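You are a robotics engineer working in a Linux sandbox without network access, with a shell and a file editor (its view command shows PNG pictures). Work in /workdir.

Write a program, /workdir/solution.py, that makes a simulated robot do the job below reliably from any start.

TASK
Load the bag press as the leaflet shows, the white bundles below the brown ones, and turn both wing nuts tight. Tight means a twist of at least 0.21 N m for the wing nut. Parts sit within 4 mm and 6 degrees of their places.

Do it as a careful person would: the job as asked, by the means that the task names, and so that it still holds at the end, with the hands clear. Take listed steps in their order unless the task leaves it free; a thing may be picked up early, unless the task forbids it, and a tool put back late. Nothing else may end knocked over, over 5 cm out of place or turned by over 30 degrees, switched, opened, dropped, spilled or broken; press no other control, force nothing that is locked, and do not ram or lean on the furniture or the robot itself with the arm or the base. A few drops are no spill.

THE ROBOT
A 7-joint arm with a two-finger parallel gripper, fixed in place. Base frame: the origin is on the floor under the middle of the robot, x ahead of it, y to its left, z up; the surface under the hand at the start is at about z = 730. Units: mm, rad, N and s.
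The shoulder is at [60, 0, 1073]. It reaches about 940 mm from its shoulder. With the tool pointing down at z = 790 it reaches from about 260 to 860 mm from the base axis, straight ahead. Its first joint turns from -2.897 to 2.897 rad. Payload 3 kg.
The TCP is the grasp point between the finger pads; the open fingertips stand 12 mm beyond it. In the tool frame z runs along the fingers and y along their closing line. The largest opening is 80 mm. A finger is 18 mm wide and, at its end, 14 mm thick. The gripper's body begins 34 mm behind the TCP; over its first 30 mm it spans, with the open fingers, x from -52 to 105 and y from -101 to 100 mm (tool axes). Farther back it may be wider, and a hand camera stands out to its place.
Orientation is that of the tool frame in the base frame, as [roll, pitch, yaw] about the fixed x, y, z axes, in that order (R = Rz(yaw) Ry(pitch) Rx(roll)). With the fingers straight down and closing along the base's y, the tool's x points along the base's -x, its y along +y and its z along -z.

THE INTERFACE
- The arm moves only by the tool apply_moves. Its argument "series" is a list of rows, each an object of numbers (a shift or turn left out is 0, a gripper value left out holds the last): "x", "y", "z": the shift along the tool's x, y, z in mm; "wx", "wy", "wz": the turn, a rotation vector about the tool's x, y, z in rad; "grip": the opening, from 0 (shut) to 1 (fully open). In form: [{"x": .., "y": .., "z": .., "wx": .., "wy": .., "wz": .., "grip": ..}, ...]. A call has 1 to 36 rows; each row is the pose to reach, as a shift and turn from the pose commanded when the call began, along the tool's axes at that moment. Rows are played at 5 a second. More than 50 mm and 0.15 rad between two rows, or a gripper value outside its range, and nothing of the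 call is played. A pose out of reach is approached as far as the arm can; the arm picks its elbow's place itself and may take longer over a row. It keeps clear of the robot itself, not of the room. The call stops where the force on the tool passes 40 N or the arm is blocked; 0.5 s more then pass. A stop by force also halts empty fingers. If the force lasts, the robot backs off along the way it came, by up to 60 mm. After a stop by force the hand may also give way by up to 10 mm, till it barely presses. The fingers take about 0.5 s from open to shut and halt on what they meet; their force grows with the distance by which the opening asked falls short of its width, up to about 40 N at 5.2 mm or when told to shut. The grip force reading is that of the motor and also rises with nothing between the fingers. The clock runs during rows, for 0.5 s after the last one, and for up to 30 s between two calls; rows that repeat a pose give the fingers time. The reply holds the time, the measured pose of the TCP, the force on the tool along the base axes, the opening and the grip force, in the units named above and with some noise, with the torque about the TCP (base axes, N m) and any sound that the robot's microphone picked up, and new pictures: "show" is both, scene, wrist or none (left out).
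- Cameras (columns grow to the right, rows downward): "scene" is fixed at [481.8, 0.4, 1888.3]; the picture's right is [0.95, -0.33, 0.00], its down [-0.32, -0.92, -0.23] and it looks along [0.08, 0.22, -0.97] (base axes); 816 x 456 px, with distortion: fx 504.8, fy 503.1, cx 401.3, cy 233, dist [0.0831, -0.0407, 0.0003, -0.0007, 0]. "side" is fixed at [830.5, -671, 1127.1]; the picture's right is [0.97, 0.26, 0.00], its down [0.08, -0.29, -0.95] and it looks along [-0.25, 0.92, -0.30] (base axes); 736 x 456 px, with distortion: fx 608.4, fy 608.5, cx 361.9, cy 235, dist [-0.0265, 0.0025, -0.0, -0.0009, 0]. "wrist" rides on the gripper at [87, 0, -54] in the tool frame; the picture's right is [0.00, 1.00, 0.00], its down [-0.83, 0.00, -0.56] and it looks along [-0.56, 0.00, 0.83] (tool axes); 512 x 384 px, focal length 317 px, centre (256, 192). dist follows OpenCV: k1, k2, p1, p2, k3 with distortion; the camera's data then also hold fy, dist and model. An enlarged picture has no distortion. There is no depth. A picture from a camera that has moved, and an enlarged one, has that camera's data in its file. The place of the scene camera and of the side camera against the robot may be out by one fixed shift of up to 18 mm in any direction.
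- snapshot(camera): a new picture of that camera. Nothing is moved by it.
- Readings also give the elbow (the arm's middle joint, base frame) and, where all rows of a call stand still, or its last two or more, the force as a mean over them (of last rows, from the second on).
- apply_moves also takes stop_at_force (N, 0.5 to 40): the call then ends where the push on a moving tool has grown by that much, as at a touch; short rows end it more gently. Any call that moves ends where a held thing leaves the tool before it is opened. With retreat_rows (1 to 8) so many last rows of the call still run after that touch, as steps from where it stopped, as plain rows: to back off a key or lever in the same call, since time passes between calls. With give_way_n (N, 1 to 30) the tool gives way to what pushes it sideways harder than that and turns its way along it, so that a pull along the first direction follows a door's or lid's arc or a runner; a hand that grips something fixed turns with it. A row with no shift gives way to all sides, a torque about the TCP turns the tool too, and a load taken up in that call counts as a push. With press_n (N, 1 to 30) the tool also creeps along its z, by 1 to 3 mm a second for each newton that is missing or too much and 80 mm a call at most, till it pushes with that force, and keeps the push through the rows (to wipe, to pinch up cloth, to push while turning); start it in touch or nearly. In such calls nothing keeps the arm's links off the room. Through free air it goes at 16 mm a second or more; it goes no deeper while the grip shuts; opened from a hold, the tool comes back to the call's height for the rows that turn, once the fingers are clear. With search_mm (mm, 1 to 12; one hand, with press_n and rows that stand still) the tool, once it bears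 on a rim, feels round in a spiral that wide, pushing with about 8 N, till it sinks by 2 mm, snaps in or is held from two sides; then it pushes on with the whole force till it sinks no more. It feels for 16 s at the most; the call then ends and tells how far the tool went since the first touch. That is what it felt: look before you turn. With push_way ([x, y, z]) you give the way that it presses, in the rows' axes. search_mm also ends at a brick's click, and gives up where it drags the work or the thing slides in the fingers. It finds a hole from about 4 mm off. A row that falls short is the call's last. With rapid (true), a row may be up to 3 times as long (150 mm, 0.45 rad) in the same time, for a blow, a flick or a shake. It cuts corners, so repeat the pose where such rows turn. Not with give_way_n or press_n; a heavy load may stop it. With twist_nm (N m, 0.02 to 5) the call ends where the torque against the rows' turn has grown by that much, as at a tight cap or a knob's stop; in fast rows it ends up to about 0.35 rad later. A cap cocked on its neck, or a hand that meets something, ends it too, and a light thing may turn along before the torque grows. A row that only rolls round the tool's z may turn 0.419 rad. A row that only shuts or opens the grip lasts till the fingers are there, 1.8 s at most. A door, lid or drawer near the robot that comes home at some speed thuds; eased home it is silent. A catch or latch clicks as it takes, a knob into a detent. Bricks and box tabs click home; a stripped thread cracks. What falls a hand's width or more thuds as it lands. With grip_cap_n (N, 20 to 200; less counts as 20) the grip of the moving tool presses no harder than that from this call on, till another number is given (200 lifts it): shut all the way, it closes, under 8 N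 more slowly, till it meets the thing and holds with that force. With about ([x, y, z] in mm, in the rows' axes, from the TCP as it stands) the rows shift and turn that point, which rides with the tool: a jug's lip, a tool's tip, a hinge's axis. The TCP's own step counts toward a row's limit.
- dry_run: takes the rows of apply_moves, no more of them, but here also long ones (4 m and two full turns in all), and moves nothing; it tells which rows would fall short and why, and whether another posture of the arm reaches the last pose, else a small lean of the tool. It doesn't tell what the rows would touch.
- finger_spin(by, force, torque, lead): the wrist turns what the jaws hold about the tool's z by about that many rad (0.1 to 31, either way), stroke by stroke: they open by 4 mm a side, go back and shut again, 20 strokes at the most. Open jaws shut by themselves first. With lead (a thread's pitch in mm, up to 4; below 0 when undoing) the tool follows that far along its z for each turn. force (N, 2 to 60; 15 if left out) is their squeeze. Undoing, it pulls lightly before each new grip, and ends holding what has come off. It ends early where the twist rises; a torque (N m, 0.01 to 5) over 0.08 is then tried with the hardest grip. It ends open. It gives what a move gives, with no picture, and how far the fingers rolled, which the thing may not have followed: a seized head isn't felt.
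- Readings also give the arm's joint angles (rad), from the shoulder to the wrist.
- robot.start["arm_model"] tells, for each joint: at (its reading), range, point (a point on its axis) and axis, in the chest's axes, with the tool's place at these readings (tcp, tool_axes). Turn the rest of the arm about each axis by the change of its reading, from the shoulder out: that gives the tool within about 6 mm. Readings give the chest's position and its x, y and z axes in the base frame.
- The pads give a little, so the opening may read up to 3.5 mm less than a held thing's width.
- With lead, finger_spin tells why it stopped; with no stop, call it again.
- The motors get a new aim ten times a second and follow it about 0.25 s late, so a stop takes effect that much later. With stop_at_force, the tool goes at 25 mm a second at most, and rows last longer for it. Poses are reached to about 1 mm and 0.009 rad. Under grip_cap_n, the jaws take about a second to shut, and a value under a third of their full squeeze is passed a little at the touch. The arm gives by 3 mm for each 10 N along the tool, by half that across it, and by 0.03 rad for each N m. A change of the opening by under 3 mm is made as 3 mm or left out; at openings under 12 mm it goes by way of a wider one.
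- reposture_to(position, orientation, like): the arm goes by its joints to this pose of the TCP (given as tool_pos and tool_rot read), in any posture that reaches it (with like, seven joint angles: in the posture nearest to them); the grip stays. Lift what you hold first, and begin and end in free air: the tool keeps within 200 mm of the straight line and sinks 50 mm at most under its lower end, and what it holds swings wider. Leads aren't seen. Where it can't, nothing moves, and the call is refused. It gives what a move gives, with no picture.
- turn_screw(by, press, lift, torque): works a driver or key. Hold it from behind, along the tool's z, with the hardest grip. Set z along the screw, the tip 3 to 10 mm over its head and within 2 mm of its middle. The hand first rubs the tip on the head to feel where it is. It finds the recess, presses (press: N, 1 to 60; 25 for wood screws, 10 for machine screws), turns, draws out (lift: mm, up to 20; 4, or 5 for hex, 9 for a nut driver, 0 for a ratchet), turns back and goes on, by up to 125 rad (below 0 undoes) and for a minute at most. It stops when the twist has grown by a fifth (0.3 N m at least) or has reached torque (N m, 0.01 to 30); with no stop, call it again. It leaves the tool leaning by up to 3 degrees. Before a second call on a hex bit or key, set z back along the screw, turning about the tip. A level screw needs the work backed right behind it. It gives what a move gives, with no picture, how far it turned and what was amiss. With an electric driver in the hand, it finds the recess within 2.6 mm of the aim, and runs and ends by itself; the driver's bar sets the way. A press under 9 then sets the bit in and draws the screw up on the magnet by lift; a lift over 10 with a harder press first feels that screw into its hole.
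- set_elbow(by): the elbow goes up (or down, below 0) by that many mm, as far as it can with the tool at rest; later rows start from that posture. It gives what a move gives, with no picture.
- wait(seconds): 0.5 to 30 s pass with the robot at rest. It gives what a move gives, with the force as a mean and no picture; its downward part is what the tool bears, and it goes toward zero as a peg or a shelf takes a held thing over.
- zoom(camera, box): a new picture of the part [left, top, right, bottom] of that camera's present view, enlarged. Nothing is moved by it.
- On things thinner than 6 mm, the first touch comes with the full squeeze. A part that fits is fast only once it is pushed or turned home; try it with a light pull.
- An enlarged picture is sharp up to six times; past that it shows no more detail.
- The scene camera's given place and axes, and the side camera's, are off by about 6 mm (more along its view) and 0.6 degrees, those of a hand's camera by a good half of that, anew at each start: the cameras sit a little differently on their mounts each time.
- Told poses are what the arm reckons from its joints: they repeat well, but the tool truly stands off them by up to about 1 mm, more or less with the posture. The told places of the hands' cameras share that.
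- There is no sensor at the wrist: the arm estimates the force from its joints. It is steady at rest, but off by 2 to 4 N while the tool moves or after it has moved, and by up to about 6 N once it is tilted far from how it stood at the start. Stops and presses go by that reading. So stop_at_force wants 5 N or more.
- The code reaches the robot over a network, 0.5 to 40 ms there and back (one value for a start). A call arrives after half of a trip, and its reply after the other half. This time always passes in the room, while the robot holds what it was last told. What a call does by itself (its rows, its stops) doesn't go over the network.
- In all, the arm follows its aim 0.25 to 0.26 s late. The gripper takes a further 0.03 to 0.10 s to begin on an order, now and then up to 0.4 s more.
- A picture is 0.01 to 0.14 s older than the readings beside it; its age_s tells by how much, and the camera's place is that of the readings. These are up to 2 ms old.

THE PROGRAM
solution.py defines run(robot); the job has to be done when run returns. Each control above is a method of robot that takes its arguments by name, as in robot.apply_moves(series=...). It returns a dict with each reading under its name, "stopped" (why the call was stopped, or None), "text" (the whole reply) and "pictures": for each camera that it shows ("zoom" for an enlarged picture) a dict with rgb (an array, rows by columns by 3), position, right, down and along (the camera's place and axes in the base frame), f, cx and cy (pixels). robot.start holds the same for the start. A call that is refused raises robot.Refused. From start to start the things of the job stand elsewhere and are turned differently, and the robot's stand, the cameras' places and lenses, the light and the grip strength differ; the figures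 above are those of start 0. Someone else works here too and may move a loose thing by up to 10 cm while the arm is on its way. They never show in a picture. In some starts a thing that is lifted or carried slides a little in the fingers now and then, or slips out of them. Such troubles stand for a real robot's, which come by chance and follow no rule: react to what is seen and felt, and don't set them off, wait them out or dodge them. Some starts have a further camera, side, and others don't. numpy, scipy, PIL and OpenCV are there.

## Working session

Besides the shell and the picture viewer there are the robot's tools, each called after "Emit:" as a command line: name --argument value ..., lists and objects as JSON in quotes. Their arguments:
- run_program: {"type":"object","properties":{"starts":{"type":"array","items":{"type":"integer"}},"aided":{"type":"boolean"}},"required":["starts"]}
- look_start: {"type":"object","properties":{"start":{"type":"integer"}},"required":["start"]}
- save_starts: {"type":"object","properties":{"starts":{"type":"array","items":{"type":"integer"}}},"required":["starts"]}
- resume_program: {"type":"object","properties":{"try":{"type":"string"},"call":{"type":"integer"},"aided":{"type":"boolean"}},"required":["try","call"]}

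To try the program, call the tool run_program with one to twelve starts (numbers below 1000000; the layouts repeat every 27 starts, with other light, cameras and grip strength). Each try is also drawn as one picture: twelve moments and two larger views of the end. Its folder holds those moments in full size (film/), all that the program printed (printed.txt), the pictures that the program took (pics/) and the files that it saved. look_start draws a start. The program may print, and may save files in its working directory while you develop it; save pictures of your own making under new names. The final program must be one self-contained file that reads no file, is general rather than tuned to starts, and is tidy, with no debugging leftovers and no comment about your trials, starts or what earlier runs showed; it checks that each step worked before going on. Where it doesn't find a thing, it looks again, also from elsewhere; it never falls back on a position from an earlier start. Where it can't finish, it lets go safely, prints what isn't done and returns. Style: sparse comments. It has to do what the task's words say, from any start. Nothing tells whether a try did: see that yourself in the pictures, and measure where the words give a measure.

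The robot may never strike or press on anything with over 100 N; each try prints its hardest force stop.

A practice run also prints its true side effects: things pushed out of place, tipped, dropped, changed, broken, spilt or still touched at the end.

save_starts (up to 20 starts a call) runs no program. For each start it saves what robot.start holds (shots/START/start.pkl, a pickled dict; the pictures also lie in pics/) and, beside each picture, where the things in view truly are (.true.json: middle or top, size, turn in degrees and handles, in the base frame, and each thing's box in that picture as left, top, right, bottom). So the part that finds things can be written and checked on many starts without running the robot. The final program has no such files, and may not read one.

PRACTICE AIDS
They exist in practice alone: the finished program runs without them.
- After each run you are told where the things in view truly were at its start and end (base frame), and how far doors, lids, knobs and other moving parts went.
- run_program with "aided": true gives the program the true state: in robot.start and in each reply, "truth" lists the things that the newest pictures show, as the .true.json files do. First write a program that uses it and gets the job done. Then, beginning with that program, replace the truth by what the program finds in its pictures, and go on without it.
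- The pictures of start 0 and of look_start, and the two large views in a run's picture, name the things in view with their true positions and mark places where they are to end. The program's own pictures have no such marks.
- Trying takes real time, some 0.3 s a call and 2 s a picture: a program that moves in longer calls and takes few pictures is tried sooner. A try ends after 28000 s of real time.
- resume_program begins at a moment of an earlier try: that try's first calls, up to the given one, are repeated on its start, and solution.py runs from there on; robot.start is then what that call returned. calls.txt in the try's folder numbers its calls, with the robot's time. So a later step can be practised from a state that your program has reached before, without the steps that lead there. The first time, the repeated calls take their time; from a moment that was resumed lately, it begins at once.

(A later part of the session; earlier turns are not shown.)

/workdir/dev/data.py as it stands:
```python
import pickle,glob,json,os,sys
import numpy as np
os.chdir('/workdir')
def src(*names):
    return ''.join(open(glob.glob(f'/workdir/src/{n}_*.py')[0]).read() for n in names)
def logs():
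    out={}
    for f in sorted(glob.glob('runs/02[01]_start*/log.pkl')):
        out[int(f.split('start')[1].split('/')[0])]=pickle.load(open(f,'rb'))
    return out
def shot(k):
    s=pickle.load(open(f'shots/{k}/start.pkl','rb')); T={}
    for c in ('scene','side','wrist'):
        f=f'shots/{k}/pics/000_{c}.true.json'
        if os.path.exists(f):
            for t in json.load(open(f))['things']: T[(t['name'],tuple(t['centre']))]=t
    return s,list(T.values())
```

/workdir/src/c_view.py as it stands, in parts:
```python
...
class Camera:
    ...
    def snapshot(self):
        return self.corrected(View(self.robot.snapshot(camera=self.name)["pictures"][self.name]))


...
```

```bash
cd /workdir; cat src/j_job.py; cat dev/trace.py dev/drop.py dev/build.sh
```

```text
# ---------------------------------------------------------------- the job

TWIST = 0.8
LEAD = 1.5
ATTEMPTS = 12


class Job:
    """lost is where the hand last missed or lost a part; fall is a slab that fell and hasn't been seen to."""

    def __init__(self, robot):
        self.arm, self.room = Arm(robot), Room()
        self.chain = self.arm.chain
        self.plan = Planner(self.arm, HandCamera(self.arm), self.room)
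        self.hand = Hand(self.arm, self.plan, self.room)
        self.eyes = Eyes(robot, self.hand)
        self.lost = self.fall = None

    def steps(self):
        """Each has a name, an action and a test of its outcome."""
        yield "finding the press", self.eyes.get_bearings, None
        for number, kind in enumerate(ORDER, 1):
            yield f"layer {number} ({kind})", self.lay_slab, partial(self.stacked, number)
        for number, end in enumerate((-1, 1), 1):
            yield f"washer {number}", partial(self.put_washer, end), partial(self.eyes.washer_on, end)
        for number, end in enumerate((-1, 1), 1):
            yield f"wing nut {number}", partial(self.put_nut, end), partial(self.eyes.nut_on, end)
        yield "tightening the wing nuts", self.tighten, None

    def attempt(self, action, test):
        self.lost, reason, tries = None, "it didn't pass its check", 0
        for snag in self.room.of("snag"):
            self.room.forget(snag)
        while tries < ATTEMPTS:
            try:
                action()
                self.lost = None
                if not test:
                    return
            except Trouble as trouble:
                reason = trouble
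                tries += 4 * isinstance(trouble, Missing)
                self.recover()
            with suppress(Trouble):
                if test and test():
                    return
            tries += 1
        raise Trouble(reason)

    def recover(self):
        """Ends with the hand empty and up; what it held goes back where it was taken."""
        arm, hand = self.arm, self.hand
        with suppress(Trouble):
            if hand.held and hand.holds():
                hand.set_down(hand.grasp.tool)
        self.lost = at_height(arm.pose.p, TABLE)
        if hand.held and hand.held.kind in COLOUR_OF:
            self.fall = Thing(hand.held.kind, arm.pose @ hand.held.pose)
        if hand.held and hand.holds():
            arm.lower(TABLE + 16, 7)
            hand.release()
        hand.held = None
        with suppress(Trouble):
            hand.rise()
        arm.grip(80)

    def search_points(self):
        azimuth = self.chain.azimuth(self.room.bed.p)
        points = [self.chain.polar(azimuth + radians(turn), radius, TABLE)
                  for turn, radius in product(range(-54, 55, 27), (400, 620))]
        return [point for point in points if self.room.inside(point) > -120]

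    def searches(self, near):
        """Ever wider ways to look for a part."""
        eyes, room = self.eyes, self.room
        if near is not None:
            eyes.look_around(near)
        yield
        yield eyes.survey()
        for point in self.search_points():
            yield eyes.look_around(point)
        for turn in (0, pi / 2, -pi / 2):
            yield eyes.look_around(room.bed.p, turn)
        yield eyes.survey(other_side=True)

    def find_slab(self, kind):
        """One that fell comes first, since it may be in the way."""
        def order(slab):
            if self.lost is not None:
                return 0, length(slab.pose.p - self.lost)
            return not self.plan.slab_grasp(slab, slab), self.chain.radius(slab.pose.p)

        for _ in self.searches(self.lost):
            for place in sorted(self.room.of(kind), key=order):
                slab = self.eyes.measure_slab(place)
                if slab:
                    return slab
        for point in [self.room.bed.p] + self.search_points():
            if self.clear_fallen(kind, point):
                raise Trouble(f"a fallen {kind} had to be laid flat")
        raise Missing(f"no {kind} is to be found")

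    def find_metal(self, kind, grasp_for):
        room, tried = self.room, []
        rests = room.of("rest")

        def odds(thing):
            on_rest = any(over(rest, thing.pose.p, 5) for rest in rests)
            off_table = max(0, -room.inside(thing.pose.p))
            fallen = self.lost is not None and length(thing.pose.p - self.lost) < 130 and thing.score > 0.22
            return (fallen, thing.kind == kind, off_table < 100, on_rest == (kind == "washer"),
                    thing.score - off_table / 200)

        near = rests[0].pose.p if self.lost is None and kind == "washer" and rests and not room.of(kind) else self.lost
        for _ in self.searches(near):
            for place in sorted(room.of(kind, "metal"), key=odds, reverse=True):
                if sum(length((place.pose.p - point)[:2]) < 20 for point in tried) < 2:
                    tried.append(place.pose.p)
                    thing = self.eyes.measure_metal(place)
                    if thing and thing.kind == kind and grasp_for(thing):
                        return thing
        raise Missing(f"no {kind} is to be found within reach")

    def pick(self, thing, grasp):
        if not grasp:
            raise Trouble(f"there is no room to get at the {thing.kind}")
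        self.hand.hover(grasp, 42 if thing.kind in COLOUR_OF else 32)
        self.eyes.check(thing)
        self.hand.take(thing, grasp)

    def move_slab(self, slab, grasp):
        """Lays it flat in a handy place."""
        hand, plan = self.hand, self.plan
        self.pick(slab, grasp)
        hand.rise(CARRY + 0.7 * SIZES[slab.kind][0] * abs(slab.pose.R[2, 0]))
        return hand.set_down(plan.setting_down(hand.held, grasp.pitch, 70, lambda laid: plan.slab_grasp(laid, None, 3)))

    def clear_fallen(self, kind, point):
        """Gets a slab off what it has fallen on; tells whether there was one."""
        for pulls in range(5):
            slab = self.eyes.fallen_slab(kind, point)
            if not slab:
                return pulls > 0
            self.room.things.append(slab)
            try:
                grasp = self.plan.awkward_grasp(slab, slab)
                if grasp:
                    self.lost = self.move_slab(slab, grasp).pose.p
                    return True
                tool, shift = self.plan.pull_down(slab)
                self.hand.pull_down(slab, tool, shift)
                point = self.lost = at_height(slab.pose.p + shift, TABLE)
            finally:
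                self.room.forget(slab)
        raise Trouble(f"the fallen {kind} can't be laid flat")

    def pick_slab(self, kind):
        """One that is hard to get at is first slid or moved to a handier place."""
        hand, plan = self.hand, self.plan
        slab = self.find_slab(kind)
        for _ in range(8):
            grasp = plan.slab_grasp(slab, slab)
            if grasp:
                return self.pick(slab, grasp)
            slide = plan.drag(slab)
            if slide:
                hand.drag(slab, *slide)
            else:
                slab = self.move_slab(slab, plan.awkward_grasp(slab, slab))
            slab = self.eyes.measure_slab(slab) or self.find_slab(kind)
        raise Trouble(f"the {kind} can't be brought into reach")

    def hold_over(self, targets, gap):
        """Brings the held thing over the handiest target, gap above the studs; gives the tool's pose at the target."""
        held = self.hand.held
        targets = [target for target in targets if self.plan.reaches(target @ held.pose.inverse())]
        if not targets:
            raise Trouble("the press is out of reach")
        target = min(targets, key=lambda target: self.plan.roll_to(target @ held.pose.inverse()))
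        self.hand.fly(target @ held.pose.inverse())
        if "bundle" not in held.kind:
            self.eyes.in_hand()
        tool = target @ held.pose.inverse()
        self.arm.settle(tool.shifted((self.room.stud(1)[2] + gap - target.p[2]) * UP))
        return tool

    def put_down(self, z, margin):
        self.arm.lower(z, 8)
        self.hand.check_hold()
        if self.arm.pose.p[2] > z + margin:
            raise Trouble(f"the {self.hand.held.kind} doesn't go down")
        self.hand.release()
        self.hand.rise()

    def after_fall(self):
        """The slab may have landed on other things, and may have shifted the bundle on top of the stack."""
        room = self.room
        self.clear_fallen(self.fall.kind, at_height(self.fall.pose.p, TABLE))
        if "bundle" in room.parts[-1].kind:
            self.fall = Thing(room.parts.pop().kind, room.bed)
            if not self.slab_laid():
                raise Trouble(f"the {self.fall.kind} has been shifted")
        self.fall = None

    def lay_slab(self):
        room = self.room
        if self.fall:
            self.after_fall()
        kind = ORDER[room.layers()]
        askew = [slab for slab in room.of(kind) if over(room.press()[0], slab.pose.p, 0) and slab.pose.p[2] > TABLE + 5]
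        if askew:
            room.forget(askew[0])
            self.pick(askew[0], self.plan.slab_grasp(askew[0], None))
        else:
            self.pick_slab(kind)
        tool = self.hold_over([room.bed @ frame(z=room.top(), yaw=end) for end in (0, pi)], 4)
        self.put_down(tool.p[2] - 2, 7 if "bundle" in kind else 5)

    def stacked(self, number):
        return self.slab_laid() and self.room.layers() == number

    def slab_laid(self):
        """Whether the next layer is in its place; if so, it counts as part of the press from now on."""
        room = self.room
        kind = ORDER[room.layers()]
        self.eyes.find_studs()
        slab = self.eyes.top_slab(kind)
        if slab.score < (0.38 if self.lost is None else 0.5):
            return False
        pose = room.bed.inverse() @ slab.pose
        if length(pose.p[:2]) > (2.4 if "bundle" in kind else 3.5) or abs(wrap(pose.yaw, pi)) > radians(2.5):
            room.add(Thing(kind, slab.pose.lifted_to(room.seat(0)[2] + 1)))
            return False
        room.things = [thing for thing in room.things if not over(slab, thing.pose.p, 0)]
        room.parts.append(Thing(kind, frame(z=room.top())))
        return True

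    def put_washer(self, end):
        self.eyes.find_stud(end)
        washer = self.find_metal("washer", self.plan.washer_grasp)
        self.pick(washer, self.plan.washer_grasp(washer))
        tool = self.hold_over([Pose(self.room.seat(end), yawed(radians(turn))) for turn in range(0, 360, 15)], 3)
        self.put_down(tool.p[2] + 1, 4)

    def raise_nut(self, nut, grasp):
        """Tips a nut up as far as the hand can; one that leans on its wings is only laid flat."""
        hand = self.hand
        self.pick(nut, grasp)
        turn = tilt_of(nut) - radians(88) if tilt_of(nut) > radians(100) else radians(75)
        pitch = np.clip(grasp.pitch - np.sign(grasp.pitch) * turn, radians(-28), radians(45))
        tool = self.plan.setting_down(hand.held, pitch, 64, self.plan.suits_nut)
        return hand.set_down(tool.shifted(max(0, TABLE - underside(Thing("nut", tool @ hand.held.pose))) * UP))

    def stand_nut(self):
        """Gets a nut upright on the table, by way of a handier place where need be."""
        hand, plan = self.hand, self.plan
        nut = self.find_metal("nut", plan.loose_grasp)
        for _ in range(8):
            if stands(nut) and (grasp := plan.standing_grasp(nut)):
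                return nut, grasp
            if lies_level(nut) and (grasp := plan.raising_grasp(nut, nut)):
                nut = self.raise_nut(nut, grasp)
            else:
                grasp = plan.loose_grasp(nut)
                self.pick(nut, grasp)
                nut = hand.set_down(plan.setting_down(hand.held, grasp.pitch, 64, plan.suits_nut))
            self.lost = nut.pose.p
            nut = self.eyes.measure_metal(nut)
            if not nut or nut.kind != "nut":
                nut = self.find_metal("nut", plan.loose_grasp)
        raise Trouble("the nut won't stand")

    def start_nut(self, end):
        arm, hand, room = self.arm, self.hand, self.room
        self.eyes.find_stud(end)
        self.pick(*self.stand_nut())
        tip = room.stud(end)
        wound_back = hand_at(self.chain.azimuth(tip) + pi + 3.1)
        tool = self.hold_over([Pose(tip, yawed(heading(wound_back @ hand.held.pose.R[:, 0])))], 3)
        arm.lower(tool.p[2] - 4, 7)
        hand.check_hold()
        arm.roll(4.9, 0, 0.25, press_n=6)
        threaded = arm.pose
        arm.play([threaded.shifted(pull * UP) for pull in (1, 2, 3, 4, 4)])
        if arm.pose.p[2] > threaded.p[2] + 1.4:
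            raise Trouble("the nut doesn't take on the thread")
        arm.move(threaded.shifted(UP))
        room.parts.append(Thing("metal", room.bed.inverse() @ Pose(tip + 3 * UP, room.bed.R)))
        hand.release()
        hand.rise()

    def put_nut(self, end):
        if not self.eyes.nut_on(end):
            self.start_nut(end)
        self.screw(end, 5, 0.4)

    def grip_hub(self):
        """Tries a little higher where the fingertips close on the washer."""
        arm = self.arm
        for _ in range(3):
            if 15 < arm.grip(0, grip_cap_n=200) < 24:
                return
            arm.grip(62)
            arm.move(arm.aim.shifted(2 * UP))
        raise Trouble("the grip missed the nut's hub")

    def screw(self, end, strokes, step):
        """Turns a nut by its hub, half a turn a stroke; tells whether it stood firm against the twist."""
        arm, chain = self.arm, self.chain
        nut = self.eyes.nut_on(end)
        if not nut:
            self.eyes.find_bed()
            raise Trouble("the nut isn't on its stud")
        grip = at_height(nut.pose.p, self.room.seat(end)[2] + SIZES["washer"][2] + 14.5)
        tools = [Pose(grip, hand_at(nut.pose.yaw + side * pi / 2)) for side in (-1, 1)]
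        tool = min(tools, key=lambda tool: (chain.solve(tool, 0.15) is None, chain.roll_of(tool)))
        self.hand.fly(tool, 62)
        arm.settle(tool.shifted(28 * UP))
        if not arm.lower(grip[2], 8) and arm.pose.p[2] > grip[2] + 3:
            raise Trouble("the hand met something over the nut")
        for left in reversed(range(strokes)):
            self.grip_hub()
            start = arm.joints[6]
            angle = min(pi, chain.high[6] - 0.2 - start)
            sink = LEAD * angle / (2 * pi)
            free = arm.roll(angle, sink, step, twist_nm=TWIST)
            rolled = arm.joints[6] - start
            arm.grip(62)
            if not free or not left:
                break
            arm.roll(-pi, -sink, 0.41)
        self.hand.rise()
        # The fingers may slide on the hub till they bear on the wings, so only a look tells if the nut turned.
        after = not free and rolled < 1.2 and self.eyes.nut_on(end)
        return bool(after) and abs(wrap(after.pose.yaw - nut.pose.yaw, pi)) < radians(4)

    def tighten(self):
        """By turns, till both nuts stand firm one after the other."""
        before = False
        for end in (-1, 1) * 14:
            firm = self.screw(end, 1, 0.15)
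            if firm and before:
                return
            before = firm
        raise Trouble("the nuts don't get tight")


def run(robot):
    job = Job(robot)
    steps = list(job.steps())
    for done, (name, action, test) in enumerate(steps):
        try:
            job.attempt(action, test)
        except (Trouble, robot.Refused) as trouble:
            print(f"Stopped at {name}: {trouble}. Not done: {', '.join(step[0] for step in steps[done:])}.")
            break
    with suppress(Trouble, robot.Refused):
        job.recover()
        job.eyes.park()


# ======== dev trace
import traceback as _tb, time as _time, pickle as _pickle
_LOG=open('log.txt','w'); _D=[0]; _N=[0]; _P=[0]; _JOB=[None]; _TRUTH=[None]
def _f(x):
    if isinstance(x,Pose):
        e=Rotation.from_matrix(x.R)
        if x.R[2,2]<-.5: s='h%.1f/%.1f'%(math.degrees(x.yaw),math.degrees(math.asin(x.R[2,0])))
        else: s='%.1f/%.1f/%.1f'%tuple(e.as_euler('ZYX',degrees=True))
        return '<%.1f %.1f %.1f %s>'%(*x.p,s)
    if isinstance(x,Thing): return '%s%s%.2f'%(x.kind,_f(x.pose),x.score)
    if isinstance(x,Grasp): return 'G%s%d'%(_f(x.tool),x.opening)
    if isinstance(x,np.ndarray): return str(np.round(x,1).tolist()) if x.size<8 else 'arr'
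    if isinstance(x,(list,tuple)): return '['+' '.join(_f(y) for y in x[:4])+(' +%d'%(len(x)-4) if len(x)>4 else '')+']'
    if isinstance(x,(float,np.floating)): return '%.2f'%x
    if isinstance(x,(str,int,bool,np.bool_)) or x is None: return str(x)
    return '.'
def say(*a): _LOG.write('  '*_D[0]+' '.join(x if isinstance(x,str) else _f(x) for x in a)+'\n'); _LOG.flush()
def _wrap(owner,name,deep=True,after=None):
    fn=getattr(owner,name) if owner else globals()[name]
    def w(*a,**k):
        b=a[1:] if owner else a
        if deep: say('>',name,*b,'#%d'%_N[0]); _D[0]+=1
        try: r=fn(*a,**k)
        except Trouble as e:
            if deep: _D[0]-=1
            if not getattr(e,'said',0): say('!!',name,str(e)); e.said=1
            raise
        if deep: _D[0]-=1
        if not deep: say('=',name,*b,'->',r,*(after(a[0]) if after else ()))
        elif r is not None or after: say('<',name,r,*(after(a[0]) if after else ()))
        return r
    if owner: setattr(owner,name,w)
    else: globals()[name]=w
for _n in 'lay_slab slab_laid after_fall clear_fallen move_slab put_washer put_nut start_nut raise_nut stand_nut screw tighten recover pick hold_over'.split():
    if hasattr(Job,_n): _wrap(Job,_n)
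for _n in 'take set_down drag pull_down'.split(): _wrap(Hand,_n)
for _n in 'get_bearings measure_slab measure_metal check fallen_slab'.split(): _wrap(Eyes,_n)
for _n in 'top_slab nut_on slabs_in washer_on identify stud_tip'.split(): _wrap(Eyes,_n,False)
_wrap(Eyes,'adjust',False,lambda s:(s.room.bed,s.wrist.mount,s.wrist.base))
_wrap(Eyes,'register',False,lambda s:(s.scene.base,))
_wrap(Eyes,'look_around',False,lambda s:tuple(s.room.of('metal')))
_ff=find_fallen
def find_fallen(*a):
    r=_ff(*a); d=[]
    for t in r:
        if all(length(t.pose.p-o.pose.p)>15 for o in d): d.append(t)
    say('. find_fallen',*d[:4])
    if _TRUTH[0]: say('. truth',*['%s yaw %s tilt %s'%(t['centre'],t['yaw'],t['tilt']) for t in _TRUTH[0].values() if _NAME.get(t['name'])==a[1]])
    return r
_ih=Eyes.in_hand
def _ih2(s):
    a=s.hand.held.pose; r=_ih(s); say('= in_hand',s.hand.held.kind,s.hand.held.pose.p-a.p,np.degrees(turn_between(a.R,s.hand.held.pose.R)),r); return r
Eyes.in_hand=_ih2
def _after(name,who,show):
    fn=globals()[name]
    def w(*a):
        import sys
        r=fn(*a)
        if sys._getframe(1).f_code.co_name in who: say('.',name,show(r))
        return r
    globals()[name]=w
_after('fit_stud',['stud_tip'],lambda r:r[1]); _after('fit_washer',['washer_on','identify'],lambda r:r); _after('fit_nut',['identify'],lambda r:r); _after('best_fit',['nut_on'],lambda r:r); _after('greyness',['nut_on','<listcomp>','identify'],lambda r:r)
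_pl=Arm.play
def _pl2(s,*a,**k):
    import sys
    r=_pl(s,*a,**k)
    if sys._getframe(1).f_code.co_name=='start_nut': say('= pull',*_st(s))
    return r
Arm.play=_pl2
_wrap(Eyes,'find_bed',False,lambda s:(s.room.bed,))
_wrap(Eyes,'find_studs',False,lambda s:(s.room.bed,))
_wrap(Eyes,'read_scene',False,lambda s:tuple(s.room.things))
_st=lambda s:(s.pose,'F',np.array(s.reply['force']),'T',s.reply['ft_torque'][2],'op',s.opening,str(s.reply['stopped'] or '')[15:45])
for _n in 'lower roll grip'.split(): _wrap(Arm,_n,False,_st)
_wrap(Arm,'settle',False,lambda s:(s.pose,))
_wrap(Planner,'drag',False)
_fp=fit_pose
def fit_pose(views,outline,guess,spread,reaches):
    r=_fp(views,outline,guess,spread,reaches)
    import sys
    if sys._getframe(1).f_code.co_name=='check' or sys._getframe(2).f_code.co_name=='check': say('fit',guess.inverse()@r[0],r[1])
    return r
_NAME={'press bed':'bed','white bag bundle':'white bundle','brown bag bundle':'brown bundle','press board':'board','press beam':'beam','wing nut':'nut'}
class _Robot:
    def __init__(s,r): s._r=r; s.start=r.start; s.Refused=r.Refused
    def __getattr__(s,n):
        fn=getattr(s._r,n)
        def w(**k):
            o=fn(**k); _N[0]+=1
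            if n in('snapshot','zoom'):
                say('pic #%d %s'%(_N[0],k['camera']))
                j=_JOB[0]; T=o.get('truth')
                if T: _TRUTH[0]={i:t for i,t in enumerate(T)}
                import sys
                if T and sys._getframe(3).f_code.co_name=='nut_on':
                    m=j.arm.pose.p
                    say('  truth stud',*[np.array(min((t for t in T if t['name']==x),key=lambda t:length(np.array(t['centre'])-m),default={'centre':[0]})['centre']) for x in('wing nut','washer')])
                if T and j and j.hand.held:
                    mine=j.arm.pose@j.hand.held.pose; m=middle_of(Thing(j.hand.held.kind,mine))
                    t=min(T,key=lambda t:length(np.array(t['centre'])-m)); say('  truth held',t['name'],(np.array(t['centre'])-m)@j.arm.pose.R,wrap(t['yaw']-math.degrees(mine.yaw),180),t['tilt'])
            if n=='reposture_to': say('reposture #%d'%_N[0])
            if o.get('stopped') and not(k.get('stop_at_force') or k.get('twist_nm')): say('STOP #%d'%_N[0],str(o['stopped']))
            for key in set(o)-set(s.start)-{'truth','mean force','stops so far','stops so far 1',*[x for x in o if x.startswith(('stopped','stops so'))],"joints allow a turn about the tool's z of"}:
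                if n=='apply_moves': say('key',key,str(o[key])[:80])
            return o
        return w
_init=Job.__init__
def _i(s,r): _init(s,r); _JOB[0]=s
Job.__init__=_i
_run=run
def run(robot):
    t=_time.process_time()
    try: _run(_Robot(robot))
    except Exception: say(_tb.format_exc()); print(_tb.format_exc()[-600:])
    say('END calls',_N[0],'cpu',_time.process_time()-t,'time',_JOB[0].arm.reply['time_s'])
    print('calls',_N[0],'troubles:',' | '.join(l.strip()[3:].replace('stopped in row','row').split(';')[0][:60] for l in open('log.txt') if l.strip().startswith('!!'))[:500])
    if 'truth' in robot.start:
        T=robot.snapshot(camera='scene')['truth']; b=[t for t in T if t['name']=='press bed']
        if b:
            B=Pose(at_height(b[0]['centre'],0),yawed(radians(b[0]['yaw'])))
            say('FINAL',' '.join('%s(%.0f,%.0f,%.0f,%.0f)'%(_NAME.get(t['name'],t['name'])[:3],*B.local(t['centre']),wrap(t['yaw']-b[0]['yaw'],180)*(t['size'][0]>100)) for t in sorted(T,key=lambda t:t['centre'][2]) if t['name'] not in('press bed','washer rest','leaflet')))
_dr=Planner.drag
def _dr2(s,slab):
    r=_dr(s,slab)
    if r is None:
        say('room',*s.room.things)
        _pickle.dump(([(t.kind,t.pose.p,t.pose.R,t.score) for t in s.room.things],s.room.area,s.room.bed.p,s.room.bed.R,len(s.room.parts)),open('room%d.pkl'%_N[0],'wb'))
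    return r
Planner.drag=_dr2


# ======== dev: lets go of slabs on the way, to practise the recovery
import random as _rnd
_ho=Job.hold_over; _dropped={}
def _ho2(s,targets,gap):
    held=s.hand.held; n=(s.room.layers(),len(s.room.parts),held.kind,tuple(np.round(targets[0].p[:2]/20)))
    if held.kind in DROP and _dropped.get(n,0)<1 and _rnd.random()<P_DROP:
        _dropped[n]=1
        t=min((t for t in targets if s.plan.reaches(t@held.pose.inverse())),key=lambda t:s.plan.roll_to(t@held.pose.inverse()))
        s.hand.rise(); path=s.plan.route((t@held.pose.inverse()).lifted_to(CARRY),s.hand.load())
        k=max(1,round(len(path)*_rnd.uniform(*WHERE)))
        s.arm.travel(path[:k]); s.hand.check_hold()
        if held.kind in COLOUR_OF:
            tilt=s.arm.aim.nudged([0,0,-10,_rnd.uniform(-.15,.15),_rnd.uniform(-.25,.25),0])
            s.arm.line(tilt)
        say('DROP',held.kind,k,len(path),s.arm.pose@held.pose)
        s.arm.grip(75); s.hand.check_hold()
    return _ho(s,targets,gap)
Job.hold_over=_ho2
_steps=Job.steps
def _steps2(s):
    _rnd.seed(int(s.arm.pose.p.sum()*10)+SEED)
    return list(_steps(s))[:LAST]
Job.steps=_steps2
DROP,P_DROP,WHERE,LAST,SEED=set(ORDER),0.5,(0.3,0.95),9,0
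#!/bin/bash
cd /workdir
cat src/?_*.py > solution.py
[ "$1" = final ] || cat dev/trace.py $1 >> solution.py
python3 -m py_compile solution.py && (python3 -m pyflakes solution.py 2>/dev/null; wc -l solution.py)
```

```bash
cd /workdir; cat dev/lg dev/runlog.py dev/ed.py; ls runs 2>/dev/null | tail -15; ls
```

```text
#!/bin/bash
# lg RUN_START [pattern]
f=$(ls -d /workdir/runs/$1*/log.txt | head -1)
grep -v -e '^ *pic #' -e 'key joints' -e 'key mean' -e 'key stops so' -e 'reposture #' $f | sed 's/^ *//; s/ -> None//; s#/0.0/0.0>#>#g' | grep -E "${2:-.}" | cut -c1-${3:-170}
exec(open('/workdir/dev/data.py').read()); exec(src('a','b','c','d','e','f'))
import re
from PIL import Image
np.set_printoptions(precision=2,suppress=True,linewidth=200)
def P(s):
    a=s.split(); return Pose(np.array(a[:3],float),Rotation.from_euler('ZYX',[float(x) for x in a[3].split('/')],degrees=True).as_matrix())
class Run:
    def __init__(s,name):
        s.dir=glob.glob(f'runs/{name}')[0]; s.lines=[l.strip() for l in open(s.dir+'/log.txt')]
        a=[l for l in s.lines if l.startswith('= adjust')][-1]; s.bed,s.mount,s.base=[P(x) for x in re.findall(r'<([^>]*)>',a.split('->')[1])]
        s.files=dict(zip([int(l.split()[1][1:]) for l in s.lines if l.startswith('pic #')],sorted((f for f in glob.glob(s.dir+'/pics/*.png') if '/000_' not in f),key=lambda f:int(f.split('/')[-1].split('_')[0]))))
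        r=[l for l in s.lines if l.startswith('= register')]
        s.scene=P(re.findall(r'<([^>]*)>',r[-1].split('->')[1])[0]) if r else frame()
    def view(s,n):
        f=s.files[n]; pic=json.load(open(f[:-3]+'json')); pic['rgb']=np.array(Image.open(f).convert('RGB'))
        v=View(pic); v.raw=pic['rgb']; v.pose=s.scene@v.told if 'scene' in f else s.base@v.told@s.mount
        return v
    def pic_before(s,i):
        while not s.lines[i].startswith('pic #'): i-=1
        return int(s.lines[i].split()[1][1:])
    def table(s):
        return s.view([int(l.split()[1][1:]) for l in s.lines if l.startswith('pic #') and 'wrist' in l][1]).table_tone()
def draw(v,pose,outline,s=1,im=None):
    if im is None: im=cv2.resize(v.raw,None,fx=s,fy=s,interpolation=cv2.INTER_CUBIC)
    for u in v.project(pose.place(outline(pose.local(v.pose.p))[0])): cv2.circle(im,tuple(int(c) for c in np.round((u+.5)*s-.5)),1,(255,0,255),-1)
    return im
def sheet(ims,cols,out='tmp/m1.png',scale=1):
    ims=[cv2.resize(i,None,fx=scale,fy=scale,interpolation=cv2.INTER_AREA) for i in ims]; ims+=[ims[0]*0]*(-len(ims)%cols)
    Image.fromarray(np.vstack([np.hstack(ims[i:i+cols]) for i in range(0,len(ims),cols)])).save(out)
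import glob
def path(n): return glob.glob(f'/workdir/src/{n}_*.py')[0]
def sub(n, old, new):
    s=open(path(n)).read(); assert s.count(old)==1,(n,old,s.count(old)); open(path(n),'w').write(s.replace(old,new))
def between(n, a, b, new):
    s=open(path(n)).read(); assert s.count(a)==1,(n,a,s.count(a)); i=s.index(a); j=s.index(b,i) if b else len(s); open(path(n),'w').write(s[:i]+new+s[j:])
036_start58
036_start59
036_start74
037_start47
037_start51
037_start52
037_start60
037_start61
037_start62
037_start63
037_start64
037_start65
037_start66
037_start67
037_start68
__pycache__
dev
pics
runs
shots
solution.py
src
start0
tmp
```

```bash
cd /workdir; dev/lg 037_start61 'read_scene|measure_slab|slabs_in|look_around|!!|STOP|DROP|lay_slab' 230 | head -40; echo; dev/lg 037_start51 'pull_down|STOP|fallen_slab|lower' 200 | grep -B3 -A3 STOP | head -40
```

```text
= read_scene . leaflet<807.7 100.9 730.0 -86.2>0.99 brown bundle<484.6 165.7 730.0 -0.1>0.87 board<488.3 -332.0 730.0 1.7>0.87 brown bundle<424.4 327.1 730.0 0.5>0.86 board<513.8 -248.4 730.0 2.8>0.86 bed<544.2 -46.9 730.0 98.0>0.
= slabs_in . [543.4, -52.7, 730.0] -> [beam<665.9 -13.2 730.0 87.3>0.93 rest<638.9 252.6 730.0 84.5>0.64]
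= slabs_in . [543.4, -52.7, 730.0] -> [white bundle<406.0 -46.5 730.0 95.9>0.83 board<511.3 -251.2 730.0 2.2>0.93 brown bundle<488.2 161.7 730.0 -4.3>0.71 white bundle<461.6 237.8 730.0 0.6>0.75 +1]
= read_scene . leaflet<807.7 68.9 730.0 -87.2>0.99 white bundle<462.7 238.2 730.0 0.2>0.94 board<484.8 -332.8 730.0 0.8>0.93 board<510.4 -250.6 730.0 1.7>0.92 brown bundle<488.6 158.5 730.0 -0.2>0.90 white bundle<405.4 -46.0 730.0
> lay_slab #38
> measure_slab white bundle<405.4 -46.0 730.0 95.8>0.90 #38
= slabs_in . [405.4, -46.0, 730.0] -> [white bundle<403.8 -45.7 730.0 96.3>0.72 board<486.1 -333.4 730.0 1.0>0.93 board<470.7 -252.2 730.0 1.9>0.61]
< measure_slab white bundle<403.8 -45.7 730.0 96.3>0.72
DROP white bundle 3 4 <508.6 -54.3 918.4 97.3/8.4/0.8>
!! lay_slab the white bundle slipped out
> lay_slab #62
STOP #114 stopped in row 16: the force on the tool passed its limit at 40 N (the readings are from after the stop); the commanded pose is now the measured one
= slabs_in . [666.3, -12.9, 730.0] -> [white bundle<625.6 -17.7 730.0 97.1>0.67 beam<712.6 -8.7 730.0 96.8>0.93]
= look_around [666.3, -12.9, 730.0] metal<393.7 400.9 730.0 0.0>0.47 metal<551.7 388.9 730.0 0.0>0.46 metal<636.3 187.1 730.0 0.0>0.40
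> measure_slab white bundle<625.6 -17.7 730.0 97.1>0.67 #153
= slabs_in . [625.6, -17.7, 730.0] -> [white bundle<626.3 -17.1 730.0 96.8>0.70 board<511.6 -250.3 730.0 2.1>0.74]
< measure_slab white bundle<626.3 -17.1 730.0 96.8>0.70
> measure_slab white bundle<631.1 65.4 730.0 96.8>0.70 #160
= slabs_in . [631.1, 65.4, 730.0] -> [white bundle<629.0 65.5 730.0 96.9>0.70 beam<712.3 -8.7 730.0 96.8>0.93]
< measure_slab white bundle<629.0 65.5 730.0 96.9>0.70
> measure_slab white bundle<747.6 -375.2 730.0 135.3/-0.0/0.2>1.00 #179
= slabs_in . [747.6, -375.2, 730.0] -> [white bundle<747.4 -374.5 730.0 135.6>0.71]
< measure_slab white bundle<747.4 -374.5 730.0 135.6>0.71
> lay_slab #211
> measure_slab board<486.1 -333.4 730.0 1.0>0.93 #211
= slabs_in . [486.1, -333.4, 730.0] -> [board<511.0 -252.0 730.0 2.3>0.98 board<485.7 -334.7 730.0 1.3>0.97 board<601.7 -463.8 730.0 173.7>0.85]
< measure_slab board<485.7 -334.7 730.0 1.3>0.97
DROP board 6 13 <534.3 -205.2 917.4 45.8/-11.6/0.3>
!! lay_slab the board slipped out
> lay_slab #238
= slabs_in . [582.5, -344.0, 730.0] -> [board<582.4 -343.7 730.0 15.3>0.97 board<601.7 -463.3 730.0 173.7>0.97]
= look_around [582.5, -344.0, 730.0] metal<393.7 400.9 730.0 0.0>0.47 metal<551.7 388.9 730.0 0.0>0.46 metal<636.3 187.1 730.0 0.0>0.40 metal<357.5 -446.5 730.0 0.0>0.18
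> measure_slab board<582.4 -343.7 730.0 15.3>0.97 #287
= slabs_in . [582.4, -343.7, 730.0] -> [board<582.6 -343.8 730.0 15.4>0.97 board<601.9 -463.4 730.0 173.7>0.97]
< measure_slab board<582.6 -343.8 730.0 15.4>0.97
> lay_slab #315
> measure_slab white bundle<462.7 238.2 730.0 0.2>0.94 #315
= slabs_in . [462.7, 238.2, 730.0] -> [white bundle<460.5 239.5 730.0 0.6>0.69 brown bundle<429.6 319.3 730.0 4.0>0.61]
< measure_slab white bundle<460.5 239.5 730.0 0.6>0.69
!! check the white bundle isn't where it was

< fallen_slab white bundle<557.7 344.1 742.4 135.7/0.0/0.6>0.80
> pull_down white bundle<557.7 344.1 742.4 135.7/0.0/0.6>0.80 <557.8 344.3 770.4 h0.7/0.0> [38.0, 46.4, 0.0] #77
= lower 767.38 6 -> False <558.2 344.8 771.3 h0.6/0.1> F [0.3, -0.6, 2.5] T -0.02 op 0.00 3: the force on the tool chang
STOP #83 stopped in row 16: the force on the tool passed its limit at 40 N (the readings are from after the stop); the commanded pose is now the measured one
> fallen_slab white bundle [595.8, 390.6, 730.0] #84
< fallen_slab white bundle<592.8 385.2 737.6 133.9/1.4/19.6>0.85
> pull_down white bundle<592.8 385.2 737.6 133.9/1.4/19.6>0.85 <596.4 389.2 764.7 h133.9/0.0> [40.3, 44.5, 0.0] #106
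= lower 761.71 6 -> True <596.8 388.5 762.4 h133.7/0.1> F [0.6, -0.7, -0.2] T -0.14 op 0.00 
STOP #111 stopped in row 4: the force on the tool passed its limit at 266 N (the readings are from after the stop); the commanded pose is now the measured one
> fallen_slab white bundle [633.1, 429.7, 730.0] #112
< fallen_slab white bundle<597.7 391.4 736.7 133.9/1.2/16.9>0.83
> pull_down white bundle<597.7 391.4 736.7 133.9/1.2/16.9>0.83 <623.1 371.8 764.7 h133.9/0.0> [40.4, 44.4, 0.0] #133
--
< fallen_slab white bundle<795.7 474.1 758.5 136.8/0.6/69.2>0.58
> pull_down white bundle<795.7 474.1 758.5 136.8/0.6/69.2>0.58 <794.5 473.0 801.6 h31.8/35.0> [-13.4, -58.5, 0.0] #164
= lower 798.58 6 -> True <794.4 472.2 798.4 h32.1/35.2> F [1.1, -0.7, -3.1] T 0.06 op 0.00 
STOP #170 stopped in row 14: the arm was blocked (hand on something outside); the commanded pose is now the measured one
> fallen_slab white bundle [782.3, 415.7, 730.0] #171
< fallen_slab white bundle<894.1 440.5 796.6 27.1/47.6/-15.1>0.94
> fallen_slab white bundle [556.8, 345.2, 730.0] #193
```

```bash
cd /workdir; for d in runs/03[1-7]_*; do f=$d/log.txt; [ -f $f ] || continue; n=$(grep -c '> drag' $f); s=$(grep -A6 '> drag' $f | grep -c STOP); [ $n -gt 0 ] && echo -n "$(basename $d):$n/$s "; done; echo; for r in 037_start47 037_start68; do dev/lg $r 'drag|STOP|lower|measure_slab' 190 | grep -B4 -A3 STOP | head -24; echo; done
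```

```text
031_start12:3/0 031_start13:1/0 031_start16:6/2 031_start25:2/0 031_start26:1/0 031_start9:1/0 033_start27:2/0 033_start29:2/0 033_start37:1/0 033_start38:2/0 033_start44:3/1 033_start45:2/0 035_start28:2/0 035_start30:1/0 035_start33:2/0 035_start34:2/0 035_start41:2/0 035_start42:1/0 035_start46:2/0 035_start47:1/0 035_start48:1/0 035_start49:1/0 035_start51:3/0 036_start28:3/0 036_start30:2/0 036_start52:2/0 036_start53:1/0 036_start54:3/0 036_start55:4/0 036_start56:2/0 036_start57:1/0 036_start74:1/0 037_start47:14/2 037_start51:3/0 037_start52:4/0 037_start60:3/0 037_start61:1/0 037_start63:2/0 037_start64:2/0 037_start65:3/0 037_start67:1/0 037_start68:3/1 
< measure_slab white bundle<265.8 339.6 730.0 132.4>0.69
= drag white bundle<265.8 339.6 730.0 132.4>0.69 -> [<265.8 339.6 758.0 h-167.6/0.0> [[10.3, -6.2, 0.0] [14.3, -22.7, 0.0]]]
> drag white bundle<265.8 339.6 730.0 132.4>0.69 <265.8 339.6 758.0 h-167.6/0.0> [[10.3, -6.2, 0.0] [14.3, -22.7, 0.0]] #113
= lower 755.00 6 -> False <265.8 339.6 757.7 h-167.6/0.0> F [0.9, 0.5, 2.3] T 0.18 op 0.30 2: the force on the tool chang
STOP #119 stopped in row 2: the force on the tool passed its limit at 40 N (the readings are from after the stop); the commanded pose is now the measured one
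> measure_slab white bundle<265.7 339.5 730.0 132.4>0.69 #120
< measure_slab white bundle<264.0 340.5 730.0 132.4>0.65
= drag white bundle<264.0 340.5 730.0 132.4>0.65 -> [<264.0 340.5 758.0 h-167.6/0.0> [[10.3, -6.2, 0.0] [14.4, -22.6, 0.0]]]
> drag white bundle<264.0 340.5 730.0 132.4>0.65 <264.0 340.5 758.0 h-167.6/0.0> [[10.3, -6.2, 0.0] [14.4, -22.6, 0.0]] #123
= lower 755.00 6 -> False <263.6 341.2 757.9 h-167.7/0.0> F [-0.3, -0.8, 2.3] T 0.07 op 0.00 2: the force on the tool chang
STOP #127 stopped in row 2: the force on the tool passed its limit at 40 N (the readings are from after the stop); the commanded pose is now the measured one
> measure_slab white bundle<263.2 341.0 730.0 132.4>0.65 #128
< measure_slab white bundle<264.3 338.9 730.0 132.4>0.66
= drag white bundle<264.3 338.9 730.0 132.4>0.66 -> [<264.3 338.9 758.0 h-167.6/0.0> [[10.3, -6.2, 0.0] [14.4, -22.7, 0.0]]]
--
> measure_slab board<582.4 157.6 730.0 54.4>0.94 #477
< measure_slab board<582.5 158.7 730.0 56.8>0.96
= lower 743.50 8 -> True <594.0 175.3 743.5 h-123.4/0.1> F [-1.5, -0.4, 2.2] T 0.07 op 67.50 
= lower 807.02 8 -> True <396.2 353.0 807.0 h-40.3/0.4> F [-2.7, -1.1, 2.9] T 0.03 op 67.90 
STOP #544 stopped in row 9: the held thing left the tool; the commanded pose is now the measured one
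= lower 752.65 6 -> False <645.6 164.7 757.8 h112.8/0.2> F [-1.2, -0.3, 2.6] T 0.05 op 0.00 3: the force on the tool chang
= lower 754.78 6 -> False <695.7 188.0 757.7 h111.5/0.2> F [-1.9, -1.0, 4.0] T 0.16 op 0.00 3: the force on the tool chang
> measure_slab brown bundle<742.8 204.4 730.0 107.8>0.68 #618

< measure_slab beam<444.8 724.8 730.0 135.3>0.90
= drag beam<444.8 724.8 730.0 135.3>0.90 -> [<447.9 724.9 766.7 h0.3/25.0> [[-5.6, -10.6, 0.0] [-11.3, -21.2, 0.0] [-16.9, -31.8, 0.0]]]
> drag beam<444.8 724.8 730.0 135.3>0.90 <447.9 724.9 766.7 h0.3/25.0> [[-5.6, -10.6, 0.0] [-11.3, -21.2, 0.0] [-16.9, -31.8, 0.0]] #743
= lower 763.68 6 -> False <448.0 725.1 767.0 h0.3/25.1> F [-1.0, -0.7, 1.3] T 0.22 op 0.00 2: the force on the tool chang
STOP #747 stopped in row 8: the force on the tool passed its limit at 40 N (the readings are from after the stop); the commanded pose is now the measured one
> measure_slab beam<428.2 696.6 730.0 135.3>0.90 #748
> measure_slab beam<469.7 666.9 730.0 140.7>0.72 #758
< measure_slab beam<469.4 666.6 730.0 140.5>0.96
```

```bash
cd /workdir; sed -n 112,122p runs/037_start47/calls.txt | cut -c1-260; ls runs/037_start47 runs/037_start47/film | head -40
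```

```text
112 198.9 s reposture_to
113 198.9 s snapshot
114 204.7 s apply_moves
115 206.9 s apply_moves
116 208.0 s reposture_to
117 209.5 s apply_moves
118 211.3 s apply_moves
119 212.2 s apply_moves
120 213.9 s apply_moves
121 216.3 s apply_moves
122 217.3 s reposture_to
runs/037_start47:
calls.txt
film
film.png
log.txt
pics
printed.txt
solution.py

runs/037_start47/film:
00_0s.png
01_39s.png
02_98s.png
03_151s.png
04_236s.png
05_327s.png
06_519s.png
07_713s.png
08_851s.png
09_1013s.png
10_1245s.png
11_1357s.png
```

```bash
cd /workdir; cat > solution.py <<'EOF'
import numpy as np
from scipy.spatial.transform import Rotation
def run(robot):
    def st(tag,r):
        b=[t for t in r.get('truth',[]) if 'white' in t['name']]
        print(tag,np.round(r['tool_pos'],1),r['force'],r['stopped'] and r['stopped'][:70])
    r=robot.start; st('start',r)
    R=Rotation.from_euler('xyz',r['tool_rot']).as_matrix()
    def go(d,n=1,**k):
        d=np.array(d,float)@R
        rows=[dict(zip('xyz',(d*(i+1)/n).tolist())) for i in range(n)]
        return robot.apply_moves(series=rows+rows[-1:]*2,**k)
    for i in range(4):
        r=go([0,0,-0.8]); st('press',r)
    for i in range(8):
        r=go([1.7,-1,0],2); st('slide',r)
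    r=robot.snapshot(camera='scene')
    print([(t['name'],t['centre'],t['yaw']) for t in r['truth'] if 'bundle' in t['name']])
EOF
```

```text
(no output)
```

Emit:
resume_program --try "037_start47" --call 118 --aided true

```text
start 47: the program ran to its end; ended at 226 s after 13 calls; force stops 1, the hardest at 46 N; side effects: bp bundle1 is still touched; picture: runs/038_start47/film.png
truly, at the start (base frame, mm): press bed middle [414.0, 337.0, 801.0], turned -40.0 degrees; white bag bundle middle [157.0, 487.0, 738.0], turned 41.0 degrees; press board middle [549.0, 192.0, 735.0], turned 38.0 degrees; white bag bundle middle [338.0, 220.0, 738.0], turned -52.0 degrees; press board middle [632.0, 148.0, 735.0], turned 45.0 degrees; brown bag bundle middle [209.0, 417.0, 738.0], turned 51.0 degrees; press board middle [730.0, 110.0, 735.0], turned -142.0 degrees; brown bag bundle middle [56.0, 622.0, 738.0], turned 142.0 degrees; press beam middle [576.0, 440.0, 741.0], turned -46.0 degrees; washer middle [271.0, 585.0, 748.0], turned -39.0 degrees; washer middle [314.0, 551.0, 748.0], turned -39.0 degrees; wing nut middle [240.0, 637.0, 747.0], turned 31.0 degrees; wing nut middle [363.0, 634.0, 739.0], turned 7.0 degrees
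truly, at the end (base frame, mm): press bed middle [414.0, 337.0, 801.0], turned -40.0 degrees; white bag bundle middle [157.0, 487.0, 738.0], turned 41.0 degrees; press board middle [549.0, 192.0, 735.0], turned 38.0 degrees; white bag bundle middle [277.0, 335.0, 737.0], turned -47.0 degrees; press board middle [632.0, 148.0, 735.0], turned 45.0 degrees; brown bag bundle middle [200.0, 427.0, 738.0], turned 44.0 degrees; press board middle [730.0, 110.0, 735.0], turned -142.0 degrees; brown bag bundle middle [56.0, 622.0, 738.0], turned 142.0 degrees; press beam middle [576.0, 440.0, 741.0], turned -46.0 degrees; washer middle [271.0, 585.0, 748.0], turned -39.0 degrees; washer middle [314.0, 551.0, 748.0], turned -39.0 degrees; wing nut middle [240.0, 637.0, 747.0], turned 31.0 degrees; wing nut middle [363.0, 634.0, 739.0], turned 7.0 degrees; washer rest middle [256.0, 598.0, 738.0], turned -39.0 degrees
start [265.7 339.7 757.7] [0.9, 0.5, 2.3] stopped in row 2: the force on the tool changed by as much as was aske
press [265.7 339.6 757.5] [0.0, -0.5, 5.1] None
press [265.6 339.5 757.2] [-0.4, -1.1, 7.6] None
press [265.8 339.5 757.2] [-0.2, -0.7, 7.7] None
press [265.7 339.5 757. ] [-0.8, -1.6, 10.5] None
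slide [266.1 339.5 757. ] [-3.5, 0.4, 11.2] None
slide [268.1 338.9 757. ] [-2.4, 1.9, 9.9] None
slide [270.1 338.1 757.2] [-2.4, 2.8, 9.5] None
slide [272.  337.  757.1] [-2.0, 2.0, 8.8] None
slide [273.2 336.3 757.1] [-3.7, 2.9, 9.1] None
slide [275.6 335.4 757. ] [-2.2, 2.7, 8.8] None
slide [276.6 334.4 757.1] [-2.2, 3.4, 9.1] None
slide [278.2 333.6 757.1] [-3.5, 2.8, 9.5] None
[('white bag bundle', [157.0, 487.0, 738.0], 41.0), ('white bag bundle', [277.0, 335.0, 737.0], -47.0), ('brown bag bundle', [200.0, 427.0, 738.0], 44.0), ('brown bag bundle', [56.0, 622.0, 738.0], 142.0)]
```

```bash
cd /workdir; dev/lg 037_start47 'STOP|DROP|drag|lower' 200 | head -12; cat runs/038_start47/calls.txt | head -5; dev/lg 031_start16 'STOP|> drag|lower 75' 200 | grep -B2 STOP; dev/lg 033_start44 'STOP|> drag|lower 7[56]' 200 | grep -B2 STOP
```

```text
= lower 743.50 8 -> True <351.0 203.7 743.1 h128.6/0.1> F [0.1, -0.4, 2.5] T 0.29 op 67.90 
DROP white bundle 1 4 <359.2 243.8 918.2 131.8/10.8/7.1>
= lower 752.19 6 -> False <361.3 243.0 758.5 h133.1/0.1> F [-0.3, 0.4, 0.7] T -0.08 op 0.00 3: the force on the tool passe
= drag white bundle<265.8 339.6 730.0 132.4>0.69 -> [<265.8 339.6 758.0 h-167.6/0.0> [[10.3, -6.2, 0.0] [14.3, -22.7, 0.0]]]
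> drag white bundle<265.8 339.6 730.0 132.4>0.69 <265.8 339.6 758.0 h-167.6/0.0> [[10.3, -6.2, 0.0] [14.3, -22.7, 0.0]] #113
= lower 755.00 6 -> False <265.8 339.6 757.7 h-167.6/0.0> F [0.9, 0.5, 2.3] T 0.18 op 0.30 2: the force on the tool chang
STOP #119 stopped in row 2: the force on the tool passed its limit at 40 N (the readings are from after the stop); the commanded pose is now the measured one
= drag white bundle<264.0 340.5 730.0 132.4>0.65 -> [<264.0 340.5 758.0 h-167.6/0.0> [[10.3, -6.2, 0.0] [14.4, -22.6, 0.0]]]
> drag white bundle<264.0 340.5 730.0 132.4>0.65 <264.0 340.5 758.0 h-167.6/0.0> [[10.3, -6.2, 0.0] [14.4, -22.6, 0.0]] #123
= lower 755.00 6 -> False <263.6 341.2 757.9 h-167.7/0.0> F [-0.3, -0.8, 2.3] T 0.07 op 0.00 2: the force on the tool chang
STOP #127 stopped in row 2: the force on the tool passed its limit at 40 N (the readings are from after the stop); the commanded pose is now the measured one
= drag white bundle<264.3 338.9 730.0 132.4>0.66 -> [<264.3 338.9 758.0 h-167.6/0.0> [[10.3, -6.2, 0.0] [14.4, -22.7, 0.0]]]
1 3.2 s apply_moves
2 4.5 s reposture_to
3 4.5 s snapshot
4 16.4 s apply_moves
5 17.7 s reposture_to
= lower 755.56 8 -> False <397.9 345.0 757.5 h-36.8/0.3> F [0.2, 0.3, -0.5] T -0.20 op 47.60 8: the force on the tool chang
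STOP #80 stopped in row 4: the held thing left the tool; the commanded pose is now the measured one
--
= lower 755.00 6 -> False <225.9 451.0 757.8 h138.0/0.1> F [-0.9, 0.8, 0.3] T -0.25 op 0.00 2: the force on the tool chang
> drag beam<493.9 425.8 730.0 132.9>0.93 <498.0 429.6 765.9 h42.9/15.0> [[-8.4, 8.6, 0.0] [-8.2, 25.5, 0.0] [-8.1, 42.5, 0.0] [-7.9, 59.5, 0.0] +9] #342
STOP #347 stopped in row 1: the force on the tool passed its limit at 40 N (the readings are from after the stop); the commanded pose is now the measured one
STOP #348 stopped in row 1: the force on the tool passed its limit at 40 N (the readings are from after the stop); the commanded pose is now the measured one
--
= lower 758.80 8 -> True <271.8 583.1 758.7 h4.8/0.0> F [-2.0, 0.0, 1.0] T -0.08 op 40.00 
= lower 756.00 8 -> True <311.2 544.1 755.9 h-135.6/0.2> F [-0.9, 0.7, -0.1] T -0.04 op 40.00 
STOP #479 stopped in row 4: the held thing left the tool; the commanded pose is now the measured one
> drag brown bundle<236.3 796.8 730.0 170.7>0.60 <241.5 798.8 759.9 h20.7/15.0> [[-11.7, 2.6, 0.0] [-26.0, -6.5, 0.0] [-40.3, -15.6, 0.0] [-42.9, -27.4, 0.0]] #234
= lower 756.92 6 -> False <240.8 798.9 759.9 h20.6/15.0> F [0.3, 1.9, -0.2] T 0.17 op 0.00 2: the force on the tool chang
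STOP #240 stopped in row 2: the force on the tool passed its limit at 40 N (the readings are from after the stop); the commanded pose is now the measured one
```

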